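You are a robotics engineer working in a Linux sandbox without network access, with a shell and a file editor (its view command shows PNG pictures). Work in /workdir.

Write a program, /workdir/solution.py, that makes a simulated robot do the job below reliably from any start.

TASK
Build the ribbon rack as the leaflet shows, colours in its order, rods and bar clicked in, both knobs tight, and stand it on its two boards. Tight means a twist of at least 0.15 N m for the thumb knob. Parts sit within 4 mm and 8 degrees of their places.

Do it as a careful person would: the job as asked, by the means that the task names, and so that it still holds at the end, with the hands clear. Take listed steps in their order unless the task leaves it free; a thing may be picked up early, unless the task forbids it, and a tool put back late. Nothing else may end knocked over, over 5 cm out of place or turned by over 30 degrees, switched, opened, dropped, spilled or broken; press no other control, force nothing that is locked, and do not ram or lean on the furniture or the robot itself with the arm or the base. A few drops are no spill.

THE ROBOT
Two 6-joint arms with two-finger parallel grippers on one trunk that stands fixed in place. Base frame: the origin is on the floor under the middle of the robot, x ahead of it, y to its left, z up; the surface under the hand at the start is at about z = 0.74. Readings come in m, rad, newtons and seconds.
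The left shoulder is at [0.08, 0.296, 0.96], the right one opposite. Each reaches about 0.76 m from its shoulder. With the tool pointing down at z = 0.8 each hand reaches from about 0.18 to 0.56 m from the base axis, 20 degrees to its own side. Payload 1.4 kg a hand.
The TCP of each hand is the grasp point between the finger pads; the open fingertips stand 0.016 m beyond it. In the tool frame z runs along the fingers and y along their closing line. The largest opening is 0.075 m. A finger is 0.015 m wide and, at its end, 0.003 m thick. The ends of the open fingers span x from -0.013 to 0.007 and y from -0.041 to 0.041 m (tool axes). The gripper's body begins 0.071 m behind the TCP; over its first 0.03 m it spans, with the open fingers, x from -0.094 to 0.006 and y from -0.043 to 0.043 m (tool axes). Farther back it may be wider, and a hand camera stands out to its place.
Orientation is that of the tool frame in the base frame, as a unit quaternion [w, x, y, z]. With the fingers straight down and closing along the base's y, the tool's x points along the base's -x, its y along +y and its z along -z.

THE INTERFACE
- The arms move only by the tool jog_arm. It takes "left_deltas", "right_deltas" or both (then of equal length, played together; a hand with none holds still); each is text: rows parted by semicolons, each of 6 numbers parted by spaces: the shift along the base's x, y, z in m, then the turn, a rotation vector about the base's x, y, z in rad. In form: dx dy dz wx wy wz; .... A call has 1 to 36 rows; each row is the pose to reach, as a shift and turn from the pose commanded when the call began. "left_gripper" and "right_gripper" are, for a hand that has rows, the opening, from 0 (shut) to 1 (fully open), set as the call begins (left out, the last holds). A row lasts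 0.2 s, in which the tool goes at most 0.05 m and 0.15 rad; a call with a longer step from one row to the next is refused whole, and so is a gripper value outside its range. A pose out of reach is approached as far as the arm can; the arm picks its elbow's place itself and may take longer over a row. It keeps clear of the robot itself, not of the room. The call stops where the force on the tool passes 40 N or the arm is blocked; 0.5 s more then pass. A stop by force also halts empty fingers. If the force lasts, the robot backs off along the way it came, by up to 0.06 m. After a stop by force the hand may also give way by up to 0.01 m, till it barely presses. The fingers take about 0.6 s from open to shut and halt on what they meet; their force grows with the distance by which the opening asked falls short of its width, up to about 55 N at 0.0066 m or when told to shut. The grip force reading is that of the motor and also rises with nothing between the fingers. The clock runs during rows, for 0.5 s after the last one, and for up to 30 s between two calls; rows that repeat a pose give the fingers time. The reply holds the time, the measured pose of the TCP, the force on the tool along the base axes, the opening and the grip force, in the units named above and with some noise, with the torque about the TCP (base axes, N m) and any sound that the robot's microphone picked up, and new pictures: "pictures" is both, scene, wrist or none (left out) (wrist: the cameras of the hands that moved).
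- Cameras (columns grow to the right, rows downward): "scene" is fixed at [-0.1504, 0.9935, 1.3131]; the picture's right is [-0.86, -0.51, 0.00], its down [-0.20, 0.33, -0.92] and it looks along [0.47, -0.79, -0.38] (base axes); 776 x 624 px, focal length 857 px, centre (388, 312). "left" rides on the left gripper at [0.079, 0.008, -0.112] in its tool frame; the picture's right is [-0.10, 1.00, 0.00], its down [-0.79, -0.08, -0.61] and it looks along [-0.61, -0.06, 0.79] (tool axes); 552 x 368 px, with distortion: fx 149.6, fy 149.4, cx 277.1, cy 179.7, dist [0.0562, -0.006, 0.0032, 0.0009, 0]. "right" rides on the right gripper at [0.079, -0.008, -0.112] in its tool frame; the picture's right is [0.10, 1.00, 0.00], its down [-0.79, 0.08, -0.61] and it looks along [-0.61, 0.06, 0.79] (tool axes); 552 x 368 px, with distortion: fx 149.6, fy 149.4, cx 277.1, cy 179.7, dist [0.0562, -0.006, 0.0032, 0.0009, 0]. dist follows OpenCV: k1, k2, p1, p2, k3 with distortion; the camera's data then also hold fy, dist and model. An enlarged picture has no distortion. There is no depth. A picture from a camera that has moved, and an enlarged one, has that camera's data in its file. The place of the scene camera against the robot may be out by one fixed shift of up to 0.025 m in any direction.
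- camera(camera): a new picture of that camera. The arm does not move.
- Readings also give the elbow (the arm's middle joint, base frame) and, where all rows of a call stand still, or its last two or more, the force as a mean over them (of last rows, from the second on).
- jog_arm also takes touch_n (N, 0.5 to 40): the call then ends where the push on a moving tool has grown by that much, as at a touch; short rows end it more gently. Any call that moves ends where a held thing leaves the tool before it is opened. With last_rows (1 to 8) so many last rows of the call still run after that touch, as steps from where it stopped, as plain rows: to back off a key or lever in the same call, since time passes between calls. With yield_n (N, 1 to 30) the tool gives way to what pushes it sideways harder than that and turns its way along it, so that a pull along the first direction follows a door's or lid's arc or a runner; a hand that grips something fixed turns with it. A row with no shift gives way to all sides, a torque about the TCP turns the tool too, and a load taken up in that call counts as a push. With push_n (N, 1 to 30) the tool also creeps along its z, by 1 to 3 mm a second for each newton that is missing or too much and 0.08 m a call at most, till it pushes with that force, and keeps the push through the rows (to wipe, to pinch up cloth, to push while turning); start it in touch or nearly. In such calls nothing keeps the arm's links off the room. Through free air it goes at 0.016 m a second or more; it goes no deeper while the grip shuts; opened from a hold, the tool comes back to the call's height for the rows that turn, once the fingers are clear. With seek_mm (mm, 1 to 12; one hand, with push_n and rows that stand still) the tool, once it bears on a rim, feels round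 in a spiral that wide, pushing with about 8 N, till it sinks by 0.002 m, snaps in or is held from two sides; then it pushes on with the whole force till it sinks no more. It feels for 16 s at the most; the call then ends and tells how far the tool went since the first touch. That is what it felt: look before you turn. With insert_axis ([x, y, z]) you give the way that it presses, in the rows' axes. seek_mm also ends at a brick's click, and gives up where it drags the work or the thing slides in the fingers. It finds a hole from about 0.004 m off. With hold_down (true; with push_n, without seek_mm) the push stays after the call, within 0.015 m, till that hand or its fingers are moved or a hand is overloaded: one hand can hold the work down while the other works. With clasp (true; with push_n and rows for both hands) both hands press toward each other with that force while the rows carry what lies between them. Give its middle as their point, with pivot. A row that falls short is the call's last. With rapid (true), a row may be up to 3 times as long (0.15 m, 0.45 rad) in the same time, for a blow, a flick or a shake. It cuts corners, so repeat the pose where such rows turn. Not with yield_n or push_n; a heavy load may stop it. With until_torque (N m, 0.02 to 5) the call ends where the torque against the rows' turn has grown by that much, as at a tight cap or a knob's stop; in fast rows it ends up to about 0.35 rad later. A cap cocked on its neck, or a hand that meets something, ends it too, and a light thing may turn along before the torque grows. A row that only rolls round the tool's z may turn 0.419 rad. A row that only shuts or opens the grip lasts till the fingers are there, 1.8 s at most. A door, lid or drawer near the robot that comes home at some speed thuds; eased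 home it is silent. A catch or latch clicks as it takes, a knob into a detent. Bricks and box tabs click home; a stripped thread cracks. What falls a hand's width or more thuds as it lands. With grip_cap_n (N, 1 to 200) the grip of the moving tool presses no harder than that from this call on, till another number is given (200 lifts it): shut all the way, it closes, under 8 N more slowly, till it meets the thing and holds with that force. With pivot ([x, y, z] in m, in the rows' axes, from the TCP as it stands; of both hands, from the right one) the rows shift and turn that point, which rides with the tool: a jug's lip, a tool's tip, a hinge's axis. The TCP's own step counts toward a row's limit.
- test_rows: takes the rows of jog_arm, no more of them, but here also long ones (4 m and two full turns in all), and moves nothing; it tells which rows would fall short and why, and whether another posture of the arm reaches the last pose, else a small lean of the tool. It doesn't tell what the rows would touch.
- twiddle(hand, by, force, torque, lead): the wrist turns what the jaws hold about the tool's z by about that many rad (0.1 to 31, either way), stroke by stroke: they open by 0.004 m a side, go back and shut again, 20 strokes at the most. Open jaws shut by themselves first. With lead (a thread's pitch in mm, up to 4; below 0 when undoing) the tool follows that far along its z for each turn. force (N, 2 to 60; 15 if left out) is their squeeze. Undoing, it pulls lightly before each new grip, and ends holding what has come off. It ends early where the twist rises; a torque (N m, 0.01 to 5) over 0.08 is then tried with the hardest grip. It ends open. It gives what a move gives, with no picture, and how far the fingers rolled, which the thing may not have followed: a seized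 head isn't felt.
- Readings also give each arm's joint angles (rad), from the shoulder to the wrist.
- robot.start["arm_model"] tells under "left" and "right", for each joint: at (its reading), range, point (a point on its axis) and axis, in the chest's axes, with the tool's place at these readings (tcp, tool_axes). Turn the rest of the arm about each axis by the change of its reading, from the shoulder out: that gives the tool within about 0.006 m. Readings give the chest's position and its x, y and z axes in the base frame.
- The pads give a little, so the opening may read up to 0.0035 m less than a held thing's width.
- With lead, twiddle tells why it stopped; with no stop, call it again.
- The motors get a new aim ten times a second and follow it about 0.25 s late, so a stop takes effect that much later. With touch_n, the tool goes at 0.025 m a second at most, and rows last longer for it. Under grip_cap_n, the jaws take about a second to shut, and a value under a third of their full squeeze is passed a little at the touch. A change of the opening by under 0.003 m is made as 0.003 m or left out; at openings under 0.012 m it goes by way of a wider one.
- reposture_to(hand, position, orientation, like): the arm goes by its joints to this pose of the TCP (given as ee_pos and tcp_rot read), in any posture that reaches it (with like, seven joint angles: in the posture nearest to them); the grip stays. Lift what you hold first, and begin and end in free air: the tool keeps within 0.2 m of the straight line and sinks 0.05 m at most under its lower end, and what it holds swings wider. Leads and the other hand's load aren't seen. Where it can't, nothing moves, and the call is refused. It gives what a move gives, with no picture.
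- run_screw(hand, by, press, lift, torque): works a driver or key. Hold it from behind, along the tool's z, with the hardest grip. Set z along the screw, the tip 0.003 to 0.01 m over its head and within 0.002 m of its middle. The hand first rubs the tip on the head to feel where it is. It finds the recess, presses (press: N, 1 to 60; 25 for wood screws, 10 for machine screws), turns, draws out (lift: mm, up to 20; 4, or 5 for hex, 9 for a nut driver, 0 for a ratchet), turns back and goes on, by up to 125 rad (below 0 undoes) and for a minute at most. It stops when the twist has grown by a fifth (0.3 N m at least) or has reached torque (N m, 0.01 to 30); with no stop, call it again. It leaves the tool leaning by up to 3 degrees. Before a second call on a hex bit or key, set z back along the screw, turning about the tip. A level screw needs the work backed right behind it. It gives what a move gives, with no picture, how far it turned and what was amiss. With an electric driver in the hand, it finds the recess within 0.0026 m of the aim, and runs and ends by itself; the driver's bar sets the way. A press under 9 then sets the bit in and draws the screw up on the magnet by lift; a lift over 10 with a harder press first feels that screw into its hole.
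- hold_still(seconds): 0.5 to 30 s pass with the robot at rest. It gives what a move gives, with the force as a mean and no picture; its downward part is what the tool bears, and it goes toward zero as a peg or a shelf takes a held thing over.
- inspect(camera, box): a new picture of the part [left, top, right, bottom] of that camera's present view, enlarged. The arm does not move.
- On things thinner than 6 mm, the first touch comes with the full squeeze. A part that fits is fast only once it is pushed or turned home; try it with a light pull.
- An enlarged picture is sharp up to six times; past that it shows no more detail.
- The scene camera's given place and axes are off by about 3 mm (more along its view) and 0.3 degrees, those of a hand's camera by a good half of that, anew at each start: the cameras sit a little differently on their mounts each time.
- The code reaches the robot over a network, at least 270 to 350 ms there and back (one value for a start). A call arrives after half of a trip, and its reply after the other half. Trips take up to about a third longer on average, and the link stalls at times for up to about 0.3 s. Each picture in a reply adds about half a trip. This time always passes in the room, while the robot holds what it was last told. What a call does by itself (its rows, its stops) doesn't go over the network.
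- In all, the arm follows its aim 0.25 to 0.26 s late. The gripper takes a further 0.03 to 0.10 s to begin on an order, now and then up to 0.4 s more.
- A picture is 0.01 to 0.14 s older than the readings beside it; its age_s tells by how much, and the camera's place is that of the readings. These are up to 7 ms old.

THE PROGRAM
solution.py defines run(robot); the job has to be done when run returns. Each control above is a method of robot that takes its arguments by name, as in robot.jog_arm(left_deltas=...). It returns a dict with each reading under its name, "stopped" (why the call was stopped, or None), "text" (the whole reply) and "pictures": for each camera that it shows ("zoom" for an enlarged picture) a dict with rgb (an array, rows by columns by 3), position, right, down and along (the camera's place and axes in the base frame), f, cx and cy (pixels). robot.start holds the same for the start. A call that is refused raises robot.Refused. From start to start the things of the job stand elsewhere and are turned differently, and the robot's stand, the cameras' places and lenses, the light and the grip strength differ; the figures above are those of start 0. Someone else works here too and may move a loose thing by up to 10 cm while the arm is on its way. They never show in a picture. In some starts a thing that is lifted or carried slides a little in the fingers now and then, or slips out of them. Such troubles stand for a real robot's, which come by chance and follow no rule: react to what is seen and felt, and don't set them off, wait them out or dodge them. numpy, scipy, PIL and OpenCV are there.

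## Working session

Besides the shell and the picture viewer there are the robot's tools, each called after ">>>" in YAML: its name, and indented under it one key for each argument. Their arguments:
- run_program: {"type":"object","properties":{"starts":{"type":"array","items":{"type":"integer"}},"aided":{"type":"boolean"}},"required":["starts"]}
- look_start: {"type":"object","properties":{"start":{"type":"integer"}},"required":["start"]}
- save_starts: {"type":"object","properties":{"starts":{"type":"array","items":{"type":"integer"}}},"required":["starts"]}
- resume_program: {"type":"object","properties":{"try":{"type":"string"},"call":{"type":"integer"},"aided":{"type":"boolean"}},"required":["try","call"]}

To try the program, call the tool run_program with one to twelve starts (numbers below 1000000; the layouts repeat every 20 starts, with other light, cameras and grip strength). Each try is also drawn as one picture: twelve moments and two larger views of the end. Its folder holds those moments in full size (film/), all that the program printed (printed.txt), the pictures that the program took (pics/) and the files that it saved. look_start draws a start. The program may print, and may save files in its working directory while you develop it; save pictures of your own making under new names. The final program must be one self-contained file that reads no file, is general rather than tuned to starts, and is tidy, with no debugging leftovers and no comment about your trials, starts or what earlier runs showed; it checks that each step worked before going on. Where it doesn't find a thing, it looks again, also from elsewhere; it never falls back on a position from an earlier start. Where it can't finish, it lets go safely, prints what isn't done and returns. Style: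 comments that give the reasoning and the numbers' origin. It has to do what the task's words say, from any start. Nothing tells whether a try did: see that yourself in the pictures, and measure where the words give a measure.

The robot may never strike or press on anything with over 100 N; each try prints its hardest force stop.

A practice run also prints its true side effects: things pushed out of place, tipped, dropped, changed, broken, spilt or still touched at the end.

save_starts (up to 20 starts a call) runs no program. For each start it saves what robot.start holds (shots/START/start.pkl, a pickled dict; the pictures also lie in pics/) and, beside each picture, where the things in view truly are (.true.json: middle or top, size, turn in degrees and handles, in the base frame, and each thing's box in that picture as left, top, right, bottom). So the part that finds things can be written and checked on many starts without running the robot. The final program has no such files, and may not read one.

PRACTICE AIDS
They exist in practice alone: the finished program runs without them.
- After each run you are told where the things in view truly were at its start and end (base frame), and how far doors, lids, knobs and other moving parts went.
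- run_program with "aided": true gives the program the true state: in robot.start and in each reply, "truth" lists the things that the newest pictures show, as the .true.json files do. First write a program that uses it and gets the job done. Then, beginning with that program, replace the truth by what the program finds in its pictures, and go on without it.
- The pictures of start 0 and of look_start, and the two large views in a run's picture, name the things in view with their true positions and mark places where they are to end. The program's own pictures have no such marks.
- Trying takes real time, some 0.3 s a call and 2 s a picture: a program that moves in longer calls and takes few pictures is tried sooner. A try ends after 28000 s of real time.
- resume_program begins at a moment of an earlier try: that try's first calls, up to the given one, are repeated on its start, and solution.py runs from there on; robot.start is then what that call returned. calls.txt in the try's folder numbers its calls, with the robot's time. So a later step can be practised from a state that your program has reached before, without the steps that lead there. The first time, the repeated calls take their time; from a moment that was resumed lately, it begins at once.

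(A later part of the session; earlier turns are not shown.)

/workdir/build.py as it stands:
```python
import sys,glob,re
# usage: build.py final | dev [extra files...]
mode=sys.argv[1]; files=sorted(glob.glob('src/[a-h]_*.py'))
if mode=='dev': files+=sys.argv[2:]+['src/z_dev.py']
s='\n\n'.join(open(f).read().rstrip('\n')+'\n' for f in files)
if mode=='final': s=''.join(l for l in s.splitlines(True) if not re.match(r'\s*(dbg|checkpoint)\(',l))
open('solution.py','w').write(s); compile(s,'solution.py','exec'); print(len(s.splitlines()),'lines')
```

```bash
cd /workdir; sed -n 1,310p src/h_job.py
```

```text
# ---------------------------------------------------------------------------------------------------------------------
# Handling parts.

LIFT = 25 * MM      # a part is raised this far before it is carried: over the trays' rims and out of a socket


class Hands(Bench):
    """Finds, fetches and sets down parts with whichever arm suits."""

    NUDGED, MOVED = doubt(3, 0.5, 0.3, 3), doubt(10, 1, 0.5, 10)
    SLID, SLID_FAR = doubt(0.8, 0.8, 1.2, 0.5), doubt(5, 5, 10, 5)

    def __init__(self, robot):
        super().__init__(robot)
        self.attempt = 0        # at the present step; later ones keep smaller margins and leave more to chance

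    def travel(self, arm, goal, opening=None, exact=False):
        way = partial(Space(self, arm, moving=True).way, opening=max(arm.width, opening or 0),
                      load=bulk(self.riders(arm), arm.pose))
        for stops in ([arm.pose, goal], [arm.pose, arm.lookout(), goal]):
            legs = [way(start, end) for start, end in zip(stops, stops[1:])]
            if None not in legs:
                return self.guard(arm, arm.move(*sum(legs, ()), opening=opening, exact=exact))
        raise Mishap(f"there is no clear way for the {arm.side} arm")

    def guard(self, arm, reply):
        """Checks that a move went through, and that what the hand held is still there."""
        for part in self.parts:
            if part.parent is arm and arm.width + PAD_GIVE < girth(part)[0] - 4 * MM:
                part.attach(None)
                part.found, part.fallen = False, True
                raise Mishap(f"the {part.name} is not in the fingers")
        if reply["stopped"]:
            raise Mishap(f"the {arm.side} arm was stopped: {reply['stopped']}")

    def station(self, arm, goal):
        if np.linalg.norm(twist_between(arm.pose, goal) * [1, 1, 1, 0.3, 0.3, 0.3]) > 25 * MM:
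            self.travel(arm, goal, OPENING if not self.riders(arm) else None)

    def make_room(self, arm, point):
        """Takes the other arm away if it is near where this one is to work."""
        other = self.other(arm)
        if (other.pose[1, 3] - point[1]) * other.sign < 0.23:
            self.park(other)

    def park(self, arm):
        self.station(arm, pose([0.28, 0.44 * arm.sign, 0.97], tool_axes(0, 12 * DEG)))

    def watch(self, arm):
        """Holds a camera where it sees the rack from the side, through the gap between its fingers."""
        rack = self.base.position
        self.station(arm, pose([rack[0], rack[1] + 0.28 * arm.sign, 0.91], tool_axes(-90 * DEG * arm.sign, 30 * DEG)))

    def other(self, arm):
        return self.right if arm is self.left else self.left

    def overlook(self, arm, *spot):
        self.station(arm, arm.lookout(*spot))
        return arm.picture()

    def survey(self):
        """Finds all the parts, and learns how the cameras sit from the look of their own fingertips."""
        for arm in self.arms:
            arm.move(arm.lookout(), opening=OPENING)
            self.see(arm.picture(arm.tips.edges(arm.camera.position)["at"]), arm.tips)
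        for arm, parts in ((self.left, [self.base, *self.rolls.values()]),
                           (self.right, [self.lid, *self.rods, self.bar, *self.knobs])):
            overview = arm.picture()
            if self.base.found:
                self.look(arm, self.base)
            for part in parts:
                self.spot(arm, part, self.guesses(overview, part))
        # The fingers may have hidden some. The bar comes last, as it is found by way of the rods.
        for part in sorted(self.parts, key=lambda part: part is self.bar):
            if not part.found:
                self.find(part)
        self.place_trays()

    def find(self, part):
        """Looks for a part from one place after another, and then once more in case it has fallen over."""
        dbg("find", part.name)
        arms = sorted(self.arms, key=lambda arm: -arm.sign * part.position[1])
        views = [(arm, x, y) for x, y in ((0.30, 0.22), (0.38, 0.05), (0.26, 0.36), (0.26, 0.05)) for arm in arms]
        for part.fallen in sorted({part.fallen, True}):
            for arm, x, y in views[self.attempt:] + views[:self.attempt]:
                self.make_room(arm, [x, y * arm.sign])
                self.spot(arm, part, self.guesses(self.overlook(arm, x, y), part))
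                if part.found and part.round and part.on_side:
                    self.examine(part)
                if part.found:
                    if self.surveyed:
                        self.place_leaflet(part)
                    return
        raise Trouble(f"the {part.name} is nowhere to be seen")

    def examine(self, part):
        """Checks a part on its side from close by, where it shows better which end is which."""
        choice = self.get_at(part)
        if choice is None:
            part.found = False
            return
        arm, hand = choice[0], part.pose @ choice[1]
        self.make_room(arm, part.position)
        self.travel(arm, shifted(hand, (self.headroom(part, hand) + 20 * MM) * UP), OPENING)
        flip = pose(2 * part.skin[:, 2].mean() * UP, turn([np.pi, 0, 0]))
        self.spot(arm, part, [[part.pose, part.pose @ flip]])

    def track(self, arm, part, *doubts):
        """Learns where a part is from a picture, allowing for more and more that may have happened to it."""
        before = self.belief.cov.copy()
        for sigma in doubts:
            part.loosen(sigma)
            if self.look(arm, part, margin=10 + 1500 * sigma[0])[0]:
                return True
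        self.belief.cov = before
        return False

    def keep_track(self, part, *arms):
        """Looks at a part on the table with these cameras; at least one has to see it."""
        if not any([self.track(arm, part, np.zeros(6), self.NUDGED, self.MOVED) for arm in arms]):
            part.found = False
            raise Mishap(f"the {part.name} is not where it was")

    def confirm(self, arm, part):
        """Checks that a part sits on the rack as it should, with either camera."""
        for count, eye in enumerate([arm, self.other(arm)] * 2):
            if count == 2:
                self.watch(eye)
            elif count == 3:
                self.overlook(eye, self.base.position[0] - 0.04, 0.14)
            if self.track(eye, self.base, np.zeros(6), self.NUDGED, self.MOVED) and self.look(eye, part)[0]:
                return
        part.attach(None)
        part.found, part.fallen = False, True
        raise Mishap(f"the {part.name} does not sit as it should")

    def choose(self, part, goal=None, ignored=()):
        """The best arm and grip for taking a part to its goal (or just away), or None."""
        rated = []
        carried, slack = [part] + self.riders(part), min(self.attempt / 4, 0.6)
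        opening = girth(part)[1]
        jaws = taper(*((z, back, 7, -opening / MM / 2, opening / MM / 2) for z, back in ((16, -6), (-14, -28))))
        for arm in self.arms:
            here, there = (Space(self, arm, [*ignored, *without], slack=slack) for without in ((), carried))
            for grip, mark in grips(part):
                hand, end = part.pose @ grip, arm.lookout()
                ease = here.ease(hand, opening, self.headroom(part, hand))
                # Nothing else, such as a tray's rim, may come between the fingers.
                if ease > 0 and (between := there.gap(jaws, hand)) > 0.5 * MM:
                    onward, seat = goal.best(there, part, inverse(grip)) if goal else (0, None)
                    if seat is not None:
                        end = shifted(goal.world(seat), goal.rise * UP) @ grip
                    ease += min(between / (3 * MM), 1) + onward - mark + 0.2 * self.attempt * self.random.normal()
                    rated.append((ease, there, grip, hand, end))
        for ease, space, grip, hand, end in sorted(rated, key=lambda entry: -entry[0])[:6]:
            if ease > -np.inf and space.way(shifted(hand, LIFT * UP), end, girth(part)[0], bulk(carried, hand)):
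                dbg("choose", part.name, "%.2f" % ease, space.arm.side, _where_hand(hand))
                return space.arm, grip
        dbg("choose", part.name, "none", sum(entry[0] > -np.inf for entry in rated))
        return None

    def get_at(self, part, goal=None):
        """Like `choose`, but where only the rack is in the way, it is moved aside first."""
        rack, choice = self.base, self.choose(part, goal)
        if choice or part is rack or not self.choose(part, goal, ignored=[rack] + self.riders(rack)):
            return choice
        for place in islice(self.free_places(rack, rack.position, [pose(axes=rack.pose[:3, :3])]), 40):
            # It will not come down exactly there.
            with rack.supposed(shifted(place, 6 * MM * unit(part.position - place[:3, 3]))):
                helps = self.choose(part, goal)
            aside = Goal(None, [place], LIFT)
            if helps and self.choose(rack, aside):
                self.lay(rack, aside)
                return self.choose(part, goal)
        return None

    def headroom(self, part, hand):
        """How far over its grip the hand has to be for the fingertips to clear the part by about 15 mm."""
        top = max(put(each.pose, each.skin)[:, 2].max() for each in [part] + self.riders(part))
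        return round(top + 32 * MM - hand[2, 3], 2)

    def pick(self, arm, part, grip):
        self.make_room(arm, part.position)
        rise = self.headroom(part, part.pose @ grip)
        self.travel(arm, shifted(part.pose @ grip, rise * UP), girth(part)[1], exact=True)
        self.keep_track(part, arm)
        arm.settle(shifted(part.pose @ grip, rise * UP), 3 * MM)
        self.guard(arm, arm.move(part.pose @ grip, exact=True, touch_n=6))
        self.keep_track(part, arm)
        arm.settle(part.pose @ grip, 1.2 * MM, touch_n=6)
        arm.grip(0)
        if abs(arm.width + PAD_GIVE - girth(part)[0]) > 2 * MM:
            arm.grip(girth(part)[1])
            arm.move(shifted(arm.pose, rise * UP), stride=15 * MM)
            part.loosen(self.NUDGED)
            raise Mishap(f"the fingers did not close on the {part.name} alone")
        part.attach(arm)
        part.loosen(self.SLID_FAR if part.fallen else doubt(1, 0.5, 1, 1))
        part.sunk = part.fallen = False
        self.guard(arm, arm.move(shifted(arm.pose, LIFT * UP), stride=8 * MM))

    def check_hold(self, arm, part):
        if not self.track(arm, part, self.SLID, self.SLID_FAR):
            raise Mishap(f"the {part.name} lies oddly in the fingers")

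    def fetch(self, part, goal):
        """Gets a part into a hand that can take it to its goal. Gives the arm and the seat."""
        for _ in range(4):
            if not part.found:
                self.find(part)
            if part.parent not in self.arms:
                choice = self.get_at(part, goal) or self.get_at(part) and self.choose(part, self.stopover(part, goal))
                if not choice:
                    part.found = False
                    raise Mishap(f"there is no room for the hand at the {part.name}")
                self.pick(choice[0], part, choice[1])
            arm = part.parent
            self.check_hold(arm, part)
            seat = goal.best(Space(self, arm, slack=1), part, part.local)[1]
            if seat is not None:
                return arm, seat
            self.lay(part, self.stopover(part, goal))
        raise Mishap(f"no grip suits the {part.name}")

    def free_places(self, part, near, rests):
        """Poses of a part on the table or a tray, clear of all else, the nearest to a point first. `rests` are its
        poses on a floor at the origin."""
        cloud, shape = Space(self, self.left, [part] + self.riders(part)).cloud, Block(part.skin[::3])
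        spots = [(x, y) for x in np.arange(self.front + 50 * MM, 0.46, 25 * MM) for y in np.arange(-0.3, 0.31, 25 * MM)]
        for spot in sorted(spots, key=lambda spot: np.linalg.norm(spot - near[:2]) + 2 * abs(spot[0] - 0.33)):
            for rest in rests:
                frame = shifted(rest, [*spot, self.floor(spot)])
                if shape.distance(put(inverse(frame), cloud)) > 12 * MM:
                    yield frame

    def stopover(self, part, goal):
        """A free place that the part can be taken to now, and to its goal from there."""
        halfway = (goal.world(goal.seats[0])[:3, 3] + part.position) / 2
        places = self.free_places(part, halfway, rests(part, part.on_side, 30))
        # An upright rod would topple.
        if part.kind != "rod" or part.on_side:
            for place in islice(places, 300):
                stop = Goal(None, spun(place) if part.round and not part.on_side else [place], LIFT)
                if part.parent in self.arms:
                    there = stop.best(Space(self, part.parent, slack=0.6), part, part.local)[1] is not None
                else:
                    there = self.choose(part, stop)
                with part.supposed(place):
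                    if there and self.choose(part, goal):
                        return stop
        part.found = part.parent in self.arms
        raise Mishap(f"the {part.name} cannot be taken to its place")

    def put_by(self, part):
        """Frees a hand of a part that may lie anyhow in its fingers, by lowering it until it touches."""
        arm = part.parent
        space, rest = Space(self, arm, slack=1), pose(axes=part.pose[:3, :3])
        rest[2, 3] = -put(rest, part.skin)[:, 2].min()
        for frame in self.free_places(part, part.position, [rest]):
            hand = frame @ inverse(part.local)
            if space.ease(hand, girth(part)[1], 40 * MM) > -np.inf:
                self.make_room(arm, hand[:3, 3])
                self.travel(arm, shifted(hand, 40 * MM * UP))
                arm.creep(shifted(hand, -3 * MM * UP), touch_n=4)
                self.let_go(arm, part, None, frame, self.MOVED, self.headroom(part, arm.pose))
                part.found, part.fallen = False, True
                return
        raise Mishap(f"there is no room to put the {part.name} down")

    def withdraw(self):
        """Puts down what is still held, and takes both hands up and away."""
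        for arm in self.arms:
            with suppress(Mishap, self.robot.Refused):
                for part in self.parts:
                    if part.parent is arm:
                        self.put_by(part)
                self.park(arm)

    def bring(self, part, goal):
        """Fetches a part and holds it over its seat. Gives the arm, and the hand's pose for any height over the seat."""
        arm, seat = self.fetch(part, goal)

        def aim(height):
            return shifted(goal.world(seat), height * UP) @ inverse(part.local)

        self.make_room(arm, goal.world(seat)[:3, 3])
        self.travel(arm, aim(goal.rise), exact=True)
        return arm, aim

    def let_go(self, arm, part, onto, local, sigma, rise):
        arm.press(0)
        arm.grip(girth(part)[1] - 4 * MM)
        part.assume(onto, local, sigma)
        arm.move(shifted(arm.pose, rise * UP), stride=15 * MM)

    def lay(self, part, goal):
        """Puts a part down on the table or a tray."""
        arm, aim = self.bring(part, goal)
        self.check_hold(arm, part)
        self.set_down(arm, part, aim(0) @ part.local)

    def set_down(self, arm, part, seat):
        arm.creep(shifted(seat, -1.5 * MM * UP) @ inverse(part.local), touch_n=4)
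        self.guard(arm, arm.press(1))
        seat = pose([*part.position[:2], seat[2, 3]], seat[:3, :3])
        self.let_go(arm, part, None, seat, doubt(3, 0.3, 0.1, 2), self.headroom(part, arm.pose))
        self.keep_track(part, arm)

    def line_up(self, arm, part, aim, height, landmarks):
        """Holds a part just over where it goes in, by what both cameras see of it and of the rack. One camera alone
```

```bash
cd /workdir; sed -n 310,620p src/h_job.py
```

```text
        """Holds a part just over where it goes in, by what both cameras see of it and of the rack. One camera alone
        cannot tell well how far away a thing is."""
        self.check_hold(arm, part)
        self.watch(self.other(arm))
        self.keep_track(self.base, *self.arms)
        for _ in range(2):
            self.look(self.other(arm), part, also=landmarks, margin=30)
            arm.settle(aim(height), 0.8 * MM, touch_n=4)
            self.look(arm, part, *landmarks)
        arm.settle(aim(height), 0.6 * MM, touch_n=4)

    def feel_in(self, arm, part, aim, mouth):
        """Lowers a part 5 mm into a fit whose rim it meets at the height `mouth`. If it stops on the rim, the soft arm
        presses with only 3 N, but may drag the rack a little. So the rack is looked at anew, and after three misses
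        spots round about are tried."""
        # Going down, the joints' friction takes the hand off its line, mostly outward.
        stray = 0.9 * MM * unit((arm.pose[:3, 3] - arm.points[0])[:2])
        for shift in [np.zeros(2)] * 3 + [radius * np.array([np.cos(angle), np.sin(angle)])
                                          for radius in (1.2 * MM, 2.4 * MM) for angle in np.arange(5) * 144 * DEG]:
            self.guard(arm, arm.creep(shifted(aim(mouth - 5 * MM), [*shift - stray, 0])))
            miss = twist_between(aim(mouth - 5 * MM), arm.pose)
            dbg("feel", part.name, shift * 1e3, stray * 1e3, miss[:3] * 1e3)
            if miss[2] < 2.3 * MM:
                return True
            stray += 0.4 * (miss[:2] - shift)
            arm.move(shifted(aim(mouth + 3 * MM), [*shift - stray, 0]))
            self.base.loosen(doubt(1.5, 0, 0, 1))
            part.loosen(doubt(0.2, 0.2, 0.3, 0.2))
            self.look(self.other(arm), part, self.base)
        return False

    def back_out(self, arm, aim, height, message):
        arm.press(0)
        arm.move(shifted(arm.pose, (aim(height)[2, 3] - arm.pose[2, 3]) * UP), stride=8 * MM)
        raise Mishap(message)


# ---------------------------------------------------------------------------------------------------------------------
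# The job, in the leaflet's order.

STACKS = {"far": ["purple", "blue", "pink", "black"], "middle": ["red", "orange", "yellow", "green"]}
TIGHT = 0.23    # N m; 0.15 is asked for, and the reading has some 0.03 of noise and as much of friction in it


class Job(Hands):
    def lane(self):
        """How far ahead the rack's middle is to be, and the y of the trays' rims to its right and left. Both upright
        hands reach only about 0.45 m from their shoulders, so it is kept near."""
        x = max(0.32, self.front + BOARD_LENGTH / 2 - 35 * MM)
        left, right = (put(tray.pose, tray.skin) for tray in self.trays)
        left, right = (rim[np.abs(rim[:, 0] - x) < BOARD_LENGTH / 2 + 5 * MM, 1] for rim in (left, right))
        return x, right.max(), left.min()

    @property
    def front(self):
        """x of the trays' near ends. The table reaches at least 30 mm nearer."""
        return min(put(tray.pose, tray.skin)[:, 0].min() for tray in self.trays)

    @property
    def site(self):
        """Where the rack is built."""
        x, right, left = self.lane()
        return pose([x, np.clip(-0.01, right + 48 * MM, left - 48 * MM), TABLE], turn(-90 * DEG * UP))

    def lay_base(self):
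        self.lay(self.base, Goal(None, [self.site], LIFT))

    def ready_rack(self, insist=False):
        """Sees to it that the rack is on the table. If it has been moved off its site it is put back, though not in
        the middle of a step, as it may be aside for a reason."""
        if self.base.parent in self.arms:
            self.put_by(self.base)
        if not self.base.found:
            self.find(self.base)
        off = twist_between(self.base.pose, self.site)
        if (insist or self.attempt == 0) and 1 < max(np.linalg.norm(off[:2]) / (22 * MM), abs(off[5]) / (12 * DEG)):
            if not self.base.on_side:
                self.lay_base()

    def plant(self, rod, hole):
        self.ready_rack()
        seat = pose(HOLES[hole] + BOARD_THICK * UP)
        arm, aim = self.bring(rod, Goal(self.base, spun(seat), TENON + 15 * MM))
        self.line_up(arm, rod, aim, TENON + 4 * MM, [self.base])
        if not self.feel_in(arm, rod, aim, TENON):
            self.back_out(arm, aim, TENON + 15 * MM, f"the {rod.name} did not find its hole")
        self.guard(arm, arm.creep(shifted(arm.pose, (aim(-1 * MM)[2, 3] - arm.pose[2, 3]) * UP)))
        self.base.loosen(doubt(2, 0, 0, 2))
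        dbg("proud", (arm.pose[2, 3] - aim(0)[2, 3]) * 1e3)
        # It clicks in at 12 to 18 N.
        if not any("snap" in arm.press(newtons)["text"] for newtons in (14, 20, 26, 32)):
            self.back_out(arm, aim, TENON + 15 * MM, f"the {rod.name} did not click in")
        self.let_go(arm, rod, self.base, seat, doubt(0.1, 0.2, 0.3, 0), self.headroom(rod, arm.pose))
        self.confirm(arm, rod)
        if hole == "middle":
            self.base.handle = "stud"

    def thread(self, colour, hole):
        self.ready_rack()
        roll, rod = self.rolls[colour], self.posts[hole]
        level = sum(ROLL_HEIGHTS[below] for below in STACKS[hole][:STACKS[hole].index(colour)])
        # The stud would meet the palm, so the lowest rolls slide the last part of the way by themselves.
        start = max(level, 50 * MM)
        top = SPAN + STUD - start
        arm, aim = self.bring(roll, Goal(rod, spun(pose(start * UP)), top + 15 * MM))
        self.line_up(arm, roll, aim, top + 4 * MM, [self.base, rod])
        # The bore passes the stud freely, but can catch on the rod's shoulder, 2 mm below its top.
        if not self.feel_in(arm, roll, aim, SPAN - 2 * MM - start):
            self.back_out(arm, aim, top + 15 * MM, f"the {roll.name} did not go onto its rod")
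        space = Space(self, arm)
        low = min([0] + [height for height in np.arange(level - start, 0, 2 * MM)
                         if space.room(aim(height), arm.width)[1] > -5 * MM])
        self.guard(arm, arm.creep(aim(low)))
        dbg("roll at", put(inverse(rod.pose), roll.position) * 1e3, "wanted", (start + low) * 1e3)
        self.base.loosen(doubt(1, 0, 0, 1))
        self.let_go(arm, roll, rod, pose(level * UP), doubt(0.7, 0.5, 0.5, 0), aim(top + 15 * MM)[2, 3] - arm.pose[2, 3])
        self.confirm(arm, roll)

    def close(self):
        self.ready_rack()
        seat = pose((BOARD_THICK + SPAN) * UP)
        arm, aim = self.bring(self.lid, Goal(self.base, [seat], STUD + 15 * MM))
        self.line_up(arm, self.lid, aim, STUD + 4 * MM, [self.base, self.bar, *self.rods])
        if not (self.feel_in(arm, self.lid, aim, STUD) and self.feel_in(arm, self.lid, aim, PIN - 1 * MM)):
            self.back_out(arm, aim, STUD + 15 * MM, "the closing board did not go onto the studs")
        self.guard(arm, arm.creep(aim(-2 * MM)))
        self.base.loosen(doubt(1, 0, 0, 1))
        dbg("lid at", put(inverse(self.base.pose), self.lid.position) * 1e3)
        self.let_go(arm, self.lid, self.base, seat, doubt(0.5, 0.5, 0.5, 0.5), 45 * MM)
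        self.confirm(arm, self.lid)

    def fasten(self, knob, hole):
        self.ready_rack()
        if knob.parent is not self.posts[hole]:
            self.cap(knob, self.posts[hole])
        self.tighten(knob)
        self.base.handle = "lid"

    def cap(self, knob, rod):
        seat, tip = pose((SPAN + BOARD_THICK) * UP), STUD - BOARD_THICK
        arm, aim = self.bring(knob, Goal(rod, spun(seat), tip + 15 * MM))
        self.line_up(arm, knob, aim, tip + 4 * MM, [self.base, self.lid, rod])
        if not self.feel_in(arm, knob, aim, tip):
            self.back_out(arm, aim, tip + 15 * MM, "the knob did not go onto its stud")
        # The thread takes hold about 4 mm above the board.
        self.guard(arm, arm.creep(aim(3 * MM)))
        self.base.loosen(doubt(1, 0, 0, 1))
        self.let_go(arm, knob, rod, shifted(seat, 4 * MM * UP), doubt(0.2, 1, 0.5, 0), self.headroom(knob, arm.pose))
        self.confirm(arm, knob)

    def tighten(self, knob):
        """Screws a knob down stroke by stroke. The hand pushes down as it turns, as only the table's friction keeps
        the rack from turning along."""
        # The arm with the longer stroke does it, or else the one whose hand is more upright.
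        arm = min((self.right, self.left), key=lambda arm: round(sum(hand[2, 2] for hand in stroke(arm, knob)), 2))
        if not stroke(arm, knob):
            self.ready_rack(insist=True)
            raise Mishap("the knob was out of reach")
        self.make_room(arm, knob.position)
        self.travel(arm, shifted(stroke(arm, knob)[0], 25 * MM * UP), 45 * MM, exact=True)
        twist, gripped = 0, True
        # Four turns of 1 mm take about eight strokes.
        for _ in range(24):
            self.keep_track(self.base, arm)
            self.look(arm, knob, margin=20)
            hands = stroke(arm, knob)
            if not hands:
                break
            arm.settle(hands[0], 1 * MM)
            arm.grip(0)
            dbg("stroke", len(hands), "gap", (knob.local[2, 3] - SPAN - BOARD_THICK) * 1e3)
            gripped = abs(arm.width + PAD_GIVE - girth(knob)[0]) < 2.5 * MM
            if gripped:
                twist = self.screw(arm, knob, len(hands) - 1, seated=twist > 0.1)
            arm.press(0)
            arm.grip(45 * MM)
            self.base.loosen(doubt(2, 0, 0, 3))
            knob.loosen(doubt(0, 0.5, 0, 0))
            if twist >= TIGHT or not gripped:
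                break
            here = np.argmin([np.linalg.norm(twist_between(arm.pose, hand)[3:]) for hand in hands])
            self.guard(arm, arm.move(*hands[here:0:-12], hands[0]))
        arm.move(shifted(arm.pose, 25 * MM * UP), stride=15 * MM)
        if not gripped:
            self.confirm(arm, knob)
        self.keep_track(self.base, arm)
        self.look(arm, knob, margin=20)
        dbg("tight, gap", (knob.local[2, 3] - SPAN - BOARD_THICK) * 1e3)
        if twist < TIGHT or knob.local[2, 3] > SPAN + BOARD_THICK + 1.5 * MM:
            raise Mishap("the knob is not down and tight")

    def screw(self, arm, knob, count, seated):
        """Turns a gripped knob by up to `count` tenths of a radian: quickly until it seats, and then bit by bit under
        a harder push until it is tight. Gives the last twist felt."""
        arm.press(10)
        start, twists = arm.pose, [0, 0]
        path = [arm.reading_for(swivelled(start, knob.position, -step / 10 * UP)) for step in range(count + 1)]
        if not seated:
            rows = [arm.pressing(10, reading) for reading in path[1:35]]
            if not arm.jog(rows + rows[-1:] * 2, until_torque=0.12)["stopped"]:
                return 0
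        here = np.argmin([np.linalg.norm(twist_between(arm.reading, reading)[3:]) for reading in path])
        # Under 30 N the rack begins to turn along at about 0.28 N m.
        self.guard(arm, arm.press(30))
        for reading in path[here + 1:]:
            rows = steps(arm.command, arm.pressing(30, reading), 30 * MM)
            self.guard(arm, arm.jog(rows + rows[-1:] * 3))
            twists.append(arm.torque[2])
            dbg("twist", arm.torque, arm.force)
            if min(twists[-2:]) >= TIGHT:
                break
        return min(twists[-2:])

    def take_rack(self, arm):
        """Gets the rack into the hand, 15 mm above the table."""
        rack = self.base
        rack.handle = "edge"

        def hand(back):
            return rack.pose @ swivelled(RACK_GRIP, RACK_PINCH, [0, lean, 0]) @ pose([0, 0, -back])

        # While the rack lies flat, this grip needs a level hand, which the wrist cannot quite give. So the hand leans,
        # grips lightly, and lets the rack swing into line with its fingers as it lifts.
        for lean in np.arange(0, 21, 2) * DEG:
            if min(arm.leeway(hand(0)), arm.leeway(hand(30 * MM))) > 0.25:
                break
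        dbg("lean", lean / DEG)
        self.watch(self.other(arm))
        self.travel(arm, hand(30 * MM), girth(rack)[1], exact=True)
        for back in (22 * MM, 0):
            self.keep_track(rack, *self.arms)
            self.guard(arm, arm.move(hand(back), exact=True, touch_n=6))
        self.keep_track(rack, arm)
        arm.settle(hand(0), 1.2 * MM, touch_n=6)
        arm.grip(0, grip_cap_n=10)
        arm.move(shifted(arm.pose, (15 * MM + BOARD_WIDTH * np.sin(lean)) * UP), stride=3 * MM)
        arm.grip(0, grip_cap_n=200)
        rack.assume(arm, inverse(RACK_GRIP), doubt(3, 1, 1.5, 3))
        self.guard(arm, arm.move(arm.pose))
        self.check_hold(arm, rack)

    def stand_up(self):
        """Tips the rack to the right, onto the boards' square-cornered edges, and sets it down between the trays."""
        arm, rack = self.left, self.base
        rack.kind = rack.name = "rack"
        if rack.parent is not arm or rack.handle != "edge":
            rack.handle = "lid"
            self.ready_rack(insist=True)
            if angle_between(rack.pose[:3, 0], -UP) < 2 * DEG:
                return
            self.take_rack(arm)
        x, right, left = self.lane()
        spot = np.array([x, min(left - 20 * MM, max(0.07, right + 140 * MM)), TABLE])
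        edge, yaw = put(rack.pose, [BOARD_WIDTH / 2, 0, 0]), yaw_of(rack.pose[:3, 1]) - np.pi / 2
        # The edge gets over its spot in the first half of the turn, so a slip would leave the rack between the trays.
        angles = np.linspace(angle_between(rack.axis, UP), np.pi / 2, 13)[1:]
        path = [tipped(edge + share * (spot + 15 * MM * UP - edge), yaw - share * wrapped(yaw + np.pi / 2), angle)
                for share, angle in zip(np.minimum(np.arange(1, 13) / 6, 1), angles)]
        self.guard(arm, arm.move(*(frame @ inverse(rack.local) for frame in path), exact=True))
        self.check_hold(arm, rack)
        self.look(self.other(arm), rack, margin=20)
        seat = tipped(spot, -np.pi / 2, np.pi / 2)
        self.guard(arm, arm.move(shifted(seat, 7 * MM * UP) @ inverse(rack.local), exact=True))
        self.set_down(arm, rack, seat)

    def steps(self):
        self.posts = dict(zip(("middle", "far"), self.rods))
        yield "finding the parts", self.survey
        yield "laying the teal board", self.lay_base
        for hole, rod in {"bar": self.bar, **self.posts}.items():
            yield f"clicking the {rod.name} into the {hole} hole", partial(self.plant, rod, hole)
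        for layer in range(4):
            for hole, colours in STACKS.items():
                yield f"putting on the {colours[layer]} roll", partial(self.thread, colours[layer], hole)
        yield "putting on the closing board", self.close
        for knob, hole in zip(self.knobs, STACKS):
            yield f"screwing a knob onto the {hole} rod", partial(self.fasten, knob, hole)
        yield "standing the rack up", self.stand_up

    def persist(self, name, step):
        """Tries a step until it works."""
        for self.attempt in range(8):
            try:
                # A new grip may help where the old one keeps failing.
                for part in self.parts:
                    if self.attempt % 4 == 3 and part.parent in self.arms and part.kind != "rack":
                        self.put_by(part)
                return step()
            except (Mishap, self.robot.Refused) as mishap:
                print(f"While {name}: {mishap}.")
                dbg("MISHAP", mishap)
        raise Trouble(f"{name} failed again and again")


def run(robot):
    job = Job(robot)
    undone = list(job.steps())
    try:
        while undone:
            checkpoint(job, undone[0][0].replace(" ", "_"))
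            job.persist(*undone[0])
            del undone[0]
        print("The rack is built and stands on its boards.")
    except Trouble as trouble:
        print(f"Giving up, as {trouble}. Not done: {'; '.join(name for name, _ in undone)}.")
    checkpoint(job, "end")
    job.withdraw()
```

```bash
cd /workdir; cat src/z_dev.py; cat w/barseq.py; cat replay.py; cat w/x_full.py; cat tr.sh ev.sh; cat w/pic.py; cat ed.py
```

```text
# ===================== development harness (not part of the final program) =====================
import sys as _sys, types as _types, pickle as _pickle, time as _time, os as _os, traceback as _tb
np.set_printoptions(precision=2, suppress=True, linewidth=220)
_mod = _types.ModuleType('sol'); _sys.modules['sol'] = _mod
for _k, _v in list(globals().items()):
    if isinstance(_v, type) and _v.__module__ == Belief.__module__ and _k != 'Belief':
        _v.__module__ = 'sol'; setattr(_mod, _k, _v)
Belief.__module__ = 'sol'; _mod.Belief = Belief
DEV = _types.SimpleNamespace(n=0, log=[], truth=None, pic=None, out='.', trace=[], job=None, overlay=None, time=0, save=True)

def dbg(*a):
    DEV.trace.append('[%d] ' % DEV.n + ' '.join(str(x) for x in a))

def _pack(reply):
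    r = dict(reply); r['pictures'] = {}
    for k, p in (reply.get('pictures') or {}).items():
        p = dict(p); p['rgb'] = cv2.imencode('.png', np.ascontiguousarray(p['rgb']))[1].tobytes(); r['pictures'][k] = p
    return r

def _unpack(reply):
    r = dict(reply); r['pictures'] = {}
    for k, p in reply['pictures'].items():
        p = dict(p); p['rgb'] = cv2.imdecode(np.frombuffer(p['rgb'], np.uint8), 1); r['pictures'][k] = p
    return r

_KNOWN = ('time', 'left_', 'right_', 'chest', 'left joints', 'right joints', 'truth')
def _extra(text):
    return ' | '.join(l for l in text.split('\n') if l.strip() and not l.startswith(_KNOWN))[:420]

class _Robot:
    def __init__(s, robot):
        s._r = robot; s.start = robot.start; s.Refused = robot.Refused
        DEV.log.append(('start', None, _pack(robot.start))); DEV.truth = robot.start.get('truth')
    def __reduce__(s): return (str, ('robot',))
    def __getattr__(s, name):
        def call(**kw):
            try:
                reply = getattr(s._r, name)(**kw)
            except s.Refused as e:
                DEV.n += 1; DEV.log.append((name, kw, str(e))); dbg(name, 'REFUSED', e); raise
            DEV.n += 1; DEV.log.append((name, kw, _pack(reply)))
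            if reply.get('truth'): DEV.truth = reply['truth']
            if reply.get('pictures'): _flush(); DEV.pic = DEV.n
            if 'left_ee_pos' in reply:
                DEV.time = reply['time']
                h = kw.get('hand') or ('left' if 'left_deltas' in kw else 'right')
                o = {k: (round(v, 3) if isinstance(v, float) else np.round(v, 2).tolist() if isinstance(v, list) else v) for k, v in kw.items() if not k.endswith('deltas') and k != 'hand'}
                d = kw.get(h + '_deltas', '0 0 0 0 0 0').split(';'); last = np.array(d[-1].split(), float)
                dbg('  ~', name[:4], h[0], '%dr' % len(d), (last[:3] * 1e3).round(1), '%.1f°' % np.degrees(np.linalg.norm(last[3:])), o or '', '->', (np.array(reply[h + '_ee_pos']) * 1e3).round(1),
                    'F', np.array(reply[h + '_wrist_force']).round(0), *(('T', np.array(reply[h + '_torque'])) if name == 'twiddle' or abs(np.array(reply[h + '_torque'])).max() > .12 else ()), 'w %.1f' % (reply[h + '_gripper_width'] * 1e3), 't%.0f' % reply['time'], reply['stopped'] or '', _extra(reply['text']))
            return reply
        return call

def _flush():
    if DEV.overlay is not None and DEV.save:
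        cv2.imwrite('%s/v%03d.jpg' % (DEV.out, DEV.pic or 0), DEV.overlay[..., ::-1], [cv2.IMWRITE_JPEG_QUALITY, 88])
    DEV.overlay = None

_match_init, _match_accept = Match.__init__, Match.accept
def _init(s, picture, part, others, *a, **k):
    _match_init(s, picture, part, others, *a, **k); s._pic = picture
    if DEV.overlay is None: DEV.overlay = np.clip(picture.rgb, 0, 255).astype(np.uint8).copy()
    if s.count >= 10:
        for p, h in zip(s.outline.pixels, s.hits):
            cv2.circle(DEV.overlay, tuple(((p - .5) * 16).astype(int).tolist()), 10, (0, 255, 0) if h else (255, 0, 255), -1, cv2.LINE_AA, 4)
        dbg('    match', part.name, 'q %.2f n %d s %.1f' % (s.quality, s.count, s.surprise), 'mm', (s.twist[:3] * 1e3).round(1), 'deg', np.degrees(s.twist[3:]).round(1), 'f %.0f' % picture.lens.focal[0])
    else: dbg('    match', part.name, 'unseen', s.count)
def _accept(s):
    _match_accept(s); dbg('      took', s.part.name, _where(s.part))
    for hook in getattr(DEV, 'hooks', []): hook(s)
Match.__init__, Match.accept = _init, _accept

def _where(f):
    p = f.pose
    return '%s yaw %.1f tilt %.1f' % ((p[:3, 3] * 1e3).round(1), np.degrees(yaw_of(p[:3, 0])), np.degrees(angle_between(p[:3, 2], UP)))

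def _where_hand(p):
    return '%s yaw %.0f pitch %.0f' % ((p[:3, 3] * 1e3).round(0), np.degrees(yaw_of(np.cross(p[:3, 1], UP))), np.degrees(np.arctan2(p[:3, 2] @ unit(np.cross(p[:3, 1], UP)), -p[2, 2])))

def checkpoint(job, label):
    dbg('=====', label, 't %.0f cpu %.0f' % (DEV.time, _time.process_time()))
    if DEV.save: _pickle.dump((job, label, DEV.n), open('%s/ck%03d_%s.pkl' % (DEV.out, DEV.n, label), 'wb'))

def restore(path, robot):
    job, label, DEV.n = _pickle.load(open(path, 'rb'))
    job.robot = robot
    for arm in (job.left, job.right): arm.robot = robot
    return job, label

_run = run
def run(robot):
    try:
        _run(_Robot(robot))
    except Exception:
        print(_tb.format_exc()[-1500:]); dbg(_tb.format_exc())
    finally:
        _flush()
        open(DEV.out + '/trace.txt', 'w').write('\n'.join(DEV.trace) + '\n')
        if DEV.save and not getattr(DEV, 'offline', False): _pickle.dump(DEV.log, open('log.pkl', 'wb'))
        print('calls', DEV.n, 'pics', sum(1 for l in DEV.log if isinstance(l[2], dict) and l[2]['pictures']), 'cpu %.0f' % _time.process_time())
# replays the pictures of the bar's step with the present matcher; errors of the bar (against the rods, then the board) in mm
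from at import *
import re,multiprocessing as mp
def one(run):
    L=log(run); f=glob.glob(f'/workdir/runs/{run}/ck*guide_bar*.pkl')[0]; job,_,k=pickle.load(open(f,'rb'))
    for p in job.parts+job.trays+[x for a in job.arms for x in a.fingers+[a.body,a.tips]]:
        p.round=p.kind in('rod','roll','knob'); p.handle=p.kind
    fresh=Job(type('R',(),{'start':S._unpack(L[0][2])})())
    for a,b in zip(job.parts,fresh.parts): a.shape,a.skin=b.shape,b.skin
    bar,arm=job.bar,job.right; out=[]; moved=True; tiles=[]
    for n in range(k+1,min(k+40,len(L))):
        name,kw,r=L[n]
        if not isinstance(r,dict): continue
        if name=='jog_arm':
            for a in job.arms: a.read(r)
            if 'right_deltas' in kw: moved=True
            if kw.get('right_gripper')==0 and bar.parent is None:
                if hasattr(job,'grasp'): job.grasp(arm,bar)
                else: bar.attach(arm); bar.loosen(doubt(1,.5,1,1))
                bar.sunk=False; out.append('|')
            elif bar.parent is arm and (kw.get('right_gripper',0)>0 or 'snap' in r['text'] or arm.pose[2,3]<.832 and arm.pose[0,3]<.3): break
        elif name=='inspect' and moved:
            eye=job.left if kw['camera']=='left' else job.right; data=S._unpack(r)['pictures']['zoom']
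            def picture(*a,**k):
                eye.reading=camera_pose(data)@inverse(eye.mount); eye.correct(0); return Picture(data,eye.camera,eye.gains)
            eye.picture=picture; t0=len(S.DEV.trace); S.DEV.overlay=None
            near=bar.position[0]<.33
            if near: job.track(eye,job.base,np.zeros(6))
            if bar.parent is None: ok=job.track(eye,bar,np.zeros(6),job.NUDGED)
            elif eye is arm and (not near or 'h' not in ''.join(out)): ok=job.track(eye,bar,job.SLID,job.SLID_FAR); out.append('h' if near else '')
            else: ok=job.look(eye,bar)[0]
            if eye is arm: moved=False
            qs=[re.search(r'q (\S+)',l)[1][1:] for l in S.DEV.trace[t0:] if 'match guide bar q' in l]
            T={t['name']:np.array(t['centre']) for t in r.get('truth') or []}; e=''
            mid=put(bar.pose,[0,0,46*MM])
            if near and 'guide bar' in T and 'rack end board' in T: e='(%.0f %.0f %.0f)'%tuple(((mid-put(job.base.pose,[0,0,7*MM]))-(T['guide bar']-T['rack end board']))*1e3)
            elif bar.parent is arm: e='[y%.1f]'%(put(bar.local,[0,0,58*MM])[1]*1e3)
            out.append('%s%s%s%s'%('L' if eye is not arm else '',','.join(qs),'' if ok else 'X',e))
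            if S.DEV.overlay is not None and eye is arm and len(tiles)<4: tiles.append(S.DEV.overlay[:,225:335])
    return run[:3]+run[9:]+' '+' '.join(out),tiles
if __name__=='__main__':
    runs=sorted(f.split('/')[-2] for f in glob.glob('/workdir/runs/0[23][34678]_*/ck*guide_bar*.pkl') if f.split("/")[-2]>"024" and f.split("/")[-2] not in ("024_start1","024_start8"))
    if len(sys.argv)>1: runs=[r for r in runs if any(r.endswith('t'+a) for a in sys.argv[1:])]
    with mp.Pool(2) as p: R=p.map(one,runs)
    for s,t in R: print(s)
    if len(sys.argv)>1: sheet([cv2.resize(np.clip(x*1.3,0,255).astype(np.uint8),None,fx=1.5,fy=1.5) for s,t in R for x in (t+[t[0]*0]*4)[:4]],8)
import sys,pickle,os,glob,importlib.util
def load():
    spec=importlib.util.spec_from_file_location('solution','/workdir/solution.py'); S=importlib.util.module_from_spec(spec); spec.loader.exec_module(S); return S
class End(BaseException): pass
class Fake:
    class Refused(Exception): pass
    def __init__(s,S,log,stop=None): s.S=S; s.log=log; s.i=0; s.start=S._unpack(log[0][2]); s.stop=stop or len(log)-1
    def __getattr__(s,name):
        def call(**kw):
            s.i+=1
            if s.i>s.stop: raise End('end of log')
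            if s.log[s.i][0]!=name: raise End('diverged at %d: %s vs %s'%(s.i,name,s.log[s.i][0]))
            r=s.log[s.i][2]
            if isinstance(r,str): raise s.Refused(r)
            return s.S._unpack(r)
        return call
def replay(run,stop=None,S=None,save=True):
    S=S or load(); S.DEV.offline=True; S.DEV.out='/workdir/w/rp'; S.DEV.save=save; os.makedirs(S.DEV.out,exist_ok=True)
    if save:
        for f in glob.glob(S.DEV.out+'/*'): os.remove(f)
    try: S.run(Fake(S,pickle.load(open(run+'/log.pkl','rb')),stop))
    except End as e: print(e)
    return S
if __name__=='__main__': replay(sys.argv[1],int(sys.argv[2]) if len(sys.argv)>2 else None)
_run0 = run
def run(robot):
    init = Job.__init__
    def keep(s, r): init(s, r); DEV.job = s
    Job.__init__ = keep
    _run0(robot)
    job = DEV.job
    for arm in job.arms: job.overlook(arm)
#!/bin/bash
# tr.sh run from to : compact trace
awk -v a=$2 -v b=$3 '{n=substr($1,2,length($1)-2)+0; if(n>=a && n<=b) print}' runs/$1/trace.txt | grep -v '  took' | sed -E "s/ +/ /g; s/\{'(left|right)_gripper': /{g /; s/jog_ //" | cut -c1-${4:-150}
#!/bin/bash
# ev.sh run [from to] : events
awk -v a=${2:-0} -v b=${3:-99999} '{n=substr($1,2,length($1)-2)+0; if(n>=a && n<=b) print}' runs/$1/trace.txt | grep "DROP\|MISHAP\|=====\|choose\|] find\|TROUBLE" | cut -c1-120 | awk -F'choose' '{ if (NF>1) {c++; if (c<=2) print; last=$0} else {if (c>2) print "  ... " c " chooses, last " last; c=0; print}}'
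# pic.py cols run:n ... -> w/m.png (raw picture of call n from the log; with 'v' suffix the overlay)
import sys,pickle,cv2,numpy as np
logs={}; tiles=[]
for a in sys.argv[2:]:
    r,n=a.split(':')
    if n.endswith('v'): im=cv2.imread(f'/workdir/runs/{r}/v{int(n[:-1]):03d}.jpg')
    else:
        if r not in logs: logs[r]=pickle.load(open(f'/workdir/runs/{r}/log.pkl','rb'))
        im=cv2.imdecode(np.frombuffer(list(logs[r][int(n)][2]['pictures'].values())[0]['rgb'],np.uint8),1)[...,::-1].copy()
    im=cv2.resize(im,(552,368)); cv2.putText(im,a,(2,14),0,.5,(0,255,255)); tiles.append(im)
k=int(sys.argv[1]); tiles+=[tiles[0]*0]*(-len(tiles)%k)
cv2.imwrite('/workdir/w/m.png',np.vstack([np.hstack(tiles[i:i+k]) for i in range(0,len(tiles),k)]))
def sub(f,a,b,count=1):
    f='/workdir/src/'+f.removesuffix('.py')+'.py' if '/' not in f else f
    s=open(f).read(); assert s.count(a)==count,(f,a,s.count(a)); open(f,'w').write(s.replace(a,b))
def cut(f,start,end,new):
    f='/workdir/src/'+f.removesuffix('.py')+'.py' if '/' not in f else f
    s=open(f).read(); assert s.count(start)==1,(f,start,s.count(start)); i=s.index(start); j=len(s) if end is None else s.index(end,i); open(f,'w').write(s[:i]+new+s[j:])
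```

```bash
cd /workdir; python build.py dev; cd w; cat at.py; time python barseq.py
```

```text
2073 lines
# at(run, n): job as of the last checkpoint before call n, with the arms as at call n, and the picture of call n
import sys,pickle,glob,numpy as np,cv2
sys.path.insert(0,'/workdir'); sys.path.insert(0,'/workdir/w')
import replay
S=replay.load(); globals().update({k:v for k,v in vars(S).items() if not k.startswith('__')})
S.DEV.save=False
_logs={}
def log(run):
    if run not in _logs: _logs[run]=pickle.load(open(f'/workdir/runs/{run}/log.pkl','rb'))
    return _logs[run]
def at(run,n):
    L=log(run); cks=sorted((int(f.split('/ck')[1].split('_')[0]),f) for f in glob.glob(f'/workdir/runs/{run}/ck*.pkl'))
    k,f=[c for c in cks if c[0]<n][-1]; job=pickle.load(open(f,'rb'))[0]
    for name,kw,r in L[k+1:n]:
        if isinstance(r,dict) and 'left_ee_pos' in r:
            for arm in job.arms: arm.read(r)
    r=S._unpack(L[n][2]); arm=job.left if L[n][1]['camera']=='left' else job.right; data=list(r['pictures'].values())[0]
    arm.reading=camera_pose(data)@inverse(arm.mount); arm.correct(0)
    return job,arm,Picture(data,arm.camera,arm.gains),r.get('truth')
def overviews(run,a=0,b=10**6): return [i for i,l in enumerate(log(run)) if l[0]=='camera' and a<=i<=b]
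def sheet(tiles,k,name='/workdir/w/m.png'):
    tiles=list(tiles); tiles+=[tiles[0]*0]*(-len(tiles)%k)
    cv2.imwrite(name,np.vstack([np.hstack(tiles[i:i+k]) for i in range(0,len(tiles),k)])[...,::-1])
02418 .64 .65 |  .44,.52X[y0.4] h .88(-1 0 -1) .78(-1 1 -1)
0243 .92 .88 |  .93[y0.1] h .93(-0 -0 -2) .92(-0 -0 -1) .97(-0 -1 -1)
0245 .81 .81 |  .89[y0.2] h .92(-1 4 -1) .94(-1 4 -1) .92(-0 4 -1)
0247 .62 .90 |  .83[y0.2] h .94(-0 4 0) .88(-1 4 -1)
02615 .94 .83 |  .89[y0.2]
02617 .91 .84 |  .93[y0.2]
02619 .91 .82 |  .86[y0.1]
02726 .82 .88 |  .86[y0.2]
02735 .89 .85 |  .83[y0.1]
02737 .80 .85 |  .86[y0.2]
02830 .84 .83 |  .88[y0.1]
02832 .68 .78 |  .68[y-0.1]
02836 .87 .81 |  .78[y0.2]
03341 .67 .77 |  .47,.59X[y-1.0]
03346 .91 .71 |  .87[y0.1] h .87(0 2 -1)
03348 .89 .81 |  .86[y0.1] h .81(0 0 -0) .92(0 1 -0)
03350 .82 .87 |  .88[y0.1] h .98(0 2 -1) .90(1 2 -1)
03351 .74 .70 |  .49,.68[y-0.2] h .45,.82(-0 -1 0) .82(-1 -2 0) .87(0 -2 -0) .95(0 -1 -0)
03352 .84 .87 |  .88[y0.1] h .90(1 1 -1) .91(1 1 -1)
03353 .84 .90 |  .88[y0.1] h .93(-0 0 -0) .98(-0 1 0) .94(0 -0 -0)
03354 .70 .65 |  .50,.53X[y-0.2] h .93(1 0 -0) .81(1 1 -1) .89(1 0 -1)
03356 .87 .83 |  .89[y0.2] h .89(1 2 -0) .87(1 2 -1)
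03359 .78 .90 |  .91[y0.2] h .89(1 2 -1) .93(0 1 -1) .95(1 1 -1)
real	0m12.679s
user	0m19.322s
sys	0m2.343s
```

```bash
cd /workdir; for s in 41 46 53 54; do echo "#### $s"; ./ev.sh 033_start$s | grep -v "=====" | grep -B2 -A3 MISHAP; done
```

```text
#### 41
  ... 7 chooses, last [52] choose teal board 5.14 right [343. -50. 762.] yaw 150 pitch -10
[70] choose guide bar 6.77 right [ 518. -245.  825.] yaw -30 pitch 20
[78] MISHAP the guide bar lies oddly in the fingers
[80] MISHAP the guide bar lies oddly in the fingers
[82] MISHAP the guide bar lies oddly in the fingers
[87] find guide bar
[91] choose guide bar none 0
[91] choose guide bar none 0
--
[381] choose green roll 6.64 left [448.  79. 765.] yaw -0 pitch 8
[406] choose closing board 6.86 right [ 370. -257.  765.] yaw -3 pitch 10
[410] MISHAP the closing board is not where it was
[410] find closing board
[413] choose closing board 7.13 right [ 348. -312.  767.] yaw -5 pitch 10
[439] choose knob 6.60 right [ 456. -343.  766.] yaw -0 pitch 12
#### 46
[331] choose closing board 6.23 right [ 277. -174.  765.] yaw -0 pitch -0
[360] choose knob 6.35 right [ 246. -357.  766.] yaw -15 pitch -15
[474] MISHAP the teal board is not where it was
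[474] find teal board
[500] choose teal board 6.87 left [335.  30. 867.] yaw -42 pitch 10
[517] choose knob 6.27 right [ 349. -250.  764.] yaw 15 pitch -0
#### 53
[408] choose knob none 0
  ... 4 chooses, last [408] choose knob none 0
[408] MISHAP there is no room for the hand at the knob
[408] find knob
[413] choose knob 6.78 right [ 525. -360.  763.] yaw -60 pitch 12
[533] choose knob 6.14 right [ 420. -395.  766.] yaw -15 pitch 12
#### 54
[48] choose teal board 5.71 right [340.   7. 761.] yaw 24 pitch -0
[65] choose guide bar 6.76 right [ 451. -180.  824.] yaw -15 pitch 22
[77] MISHAP the guide bar lies oddly in the fingers
[104] choose rod 6.59 right [ 451. -236.  824.] yaw 0 pitch 32
[138] choose rod 6.51 right [ 453. -293.  824.] yaw -0 pitch 32
[165] choose purple roll 6.43 left [305. 260. 765.] yaw -60 pitch 18
--
[402] choose knob 6.48 right [ 289. -411.  765.] yaw -45 pitch 12
[517] choose knob 5.81 right [ 513. -330.  764.] yaw -60 pitch 0
[521] MISHAP the knob is not where it was
[521] find knob
[524] choose knob 5.62 right [ 561. -318.  761.] yaw 75 pitch 24
```

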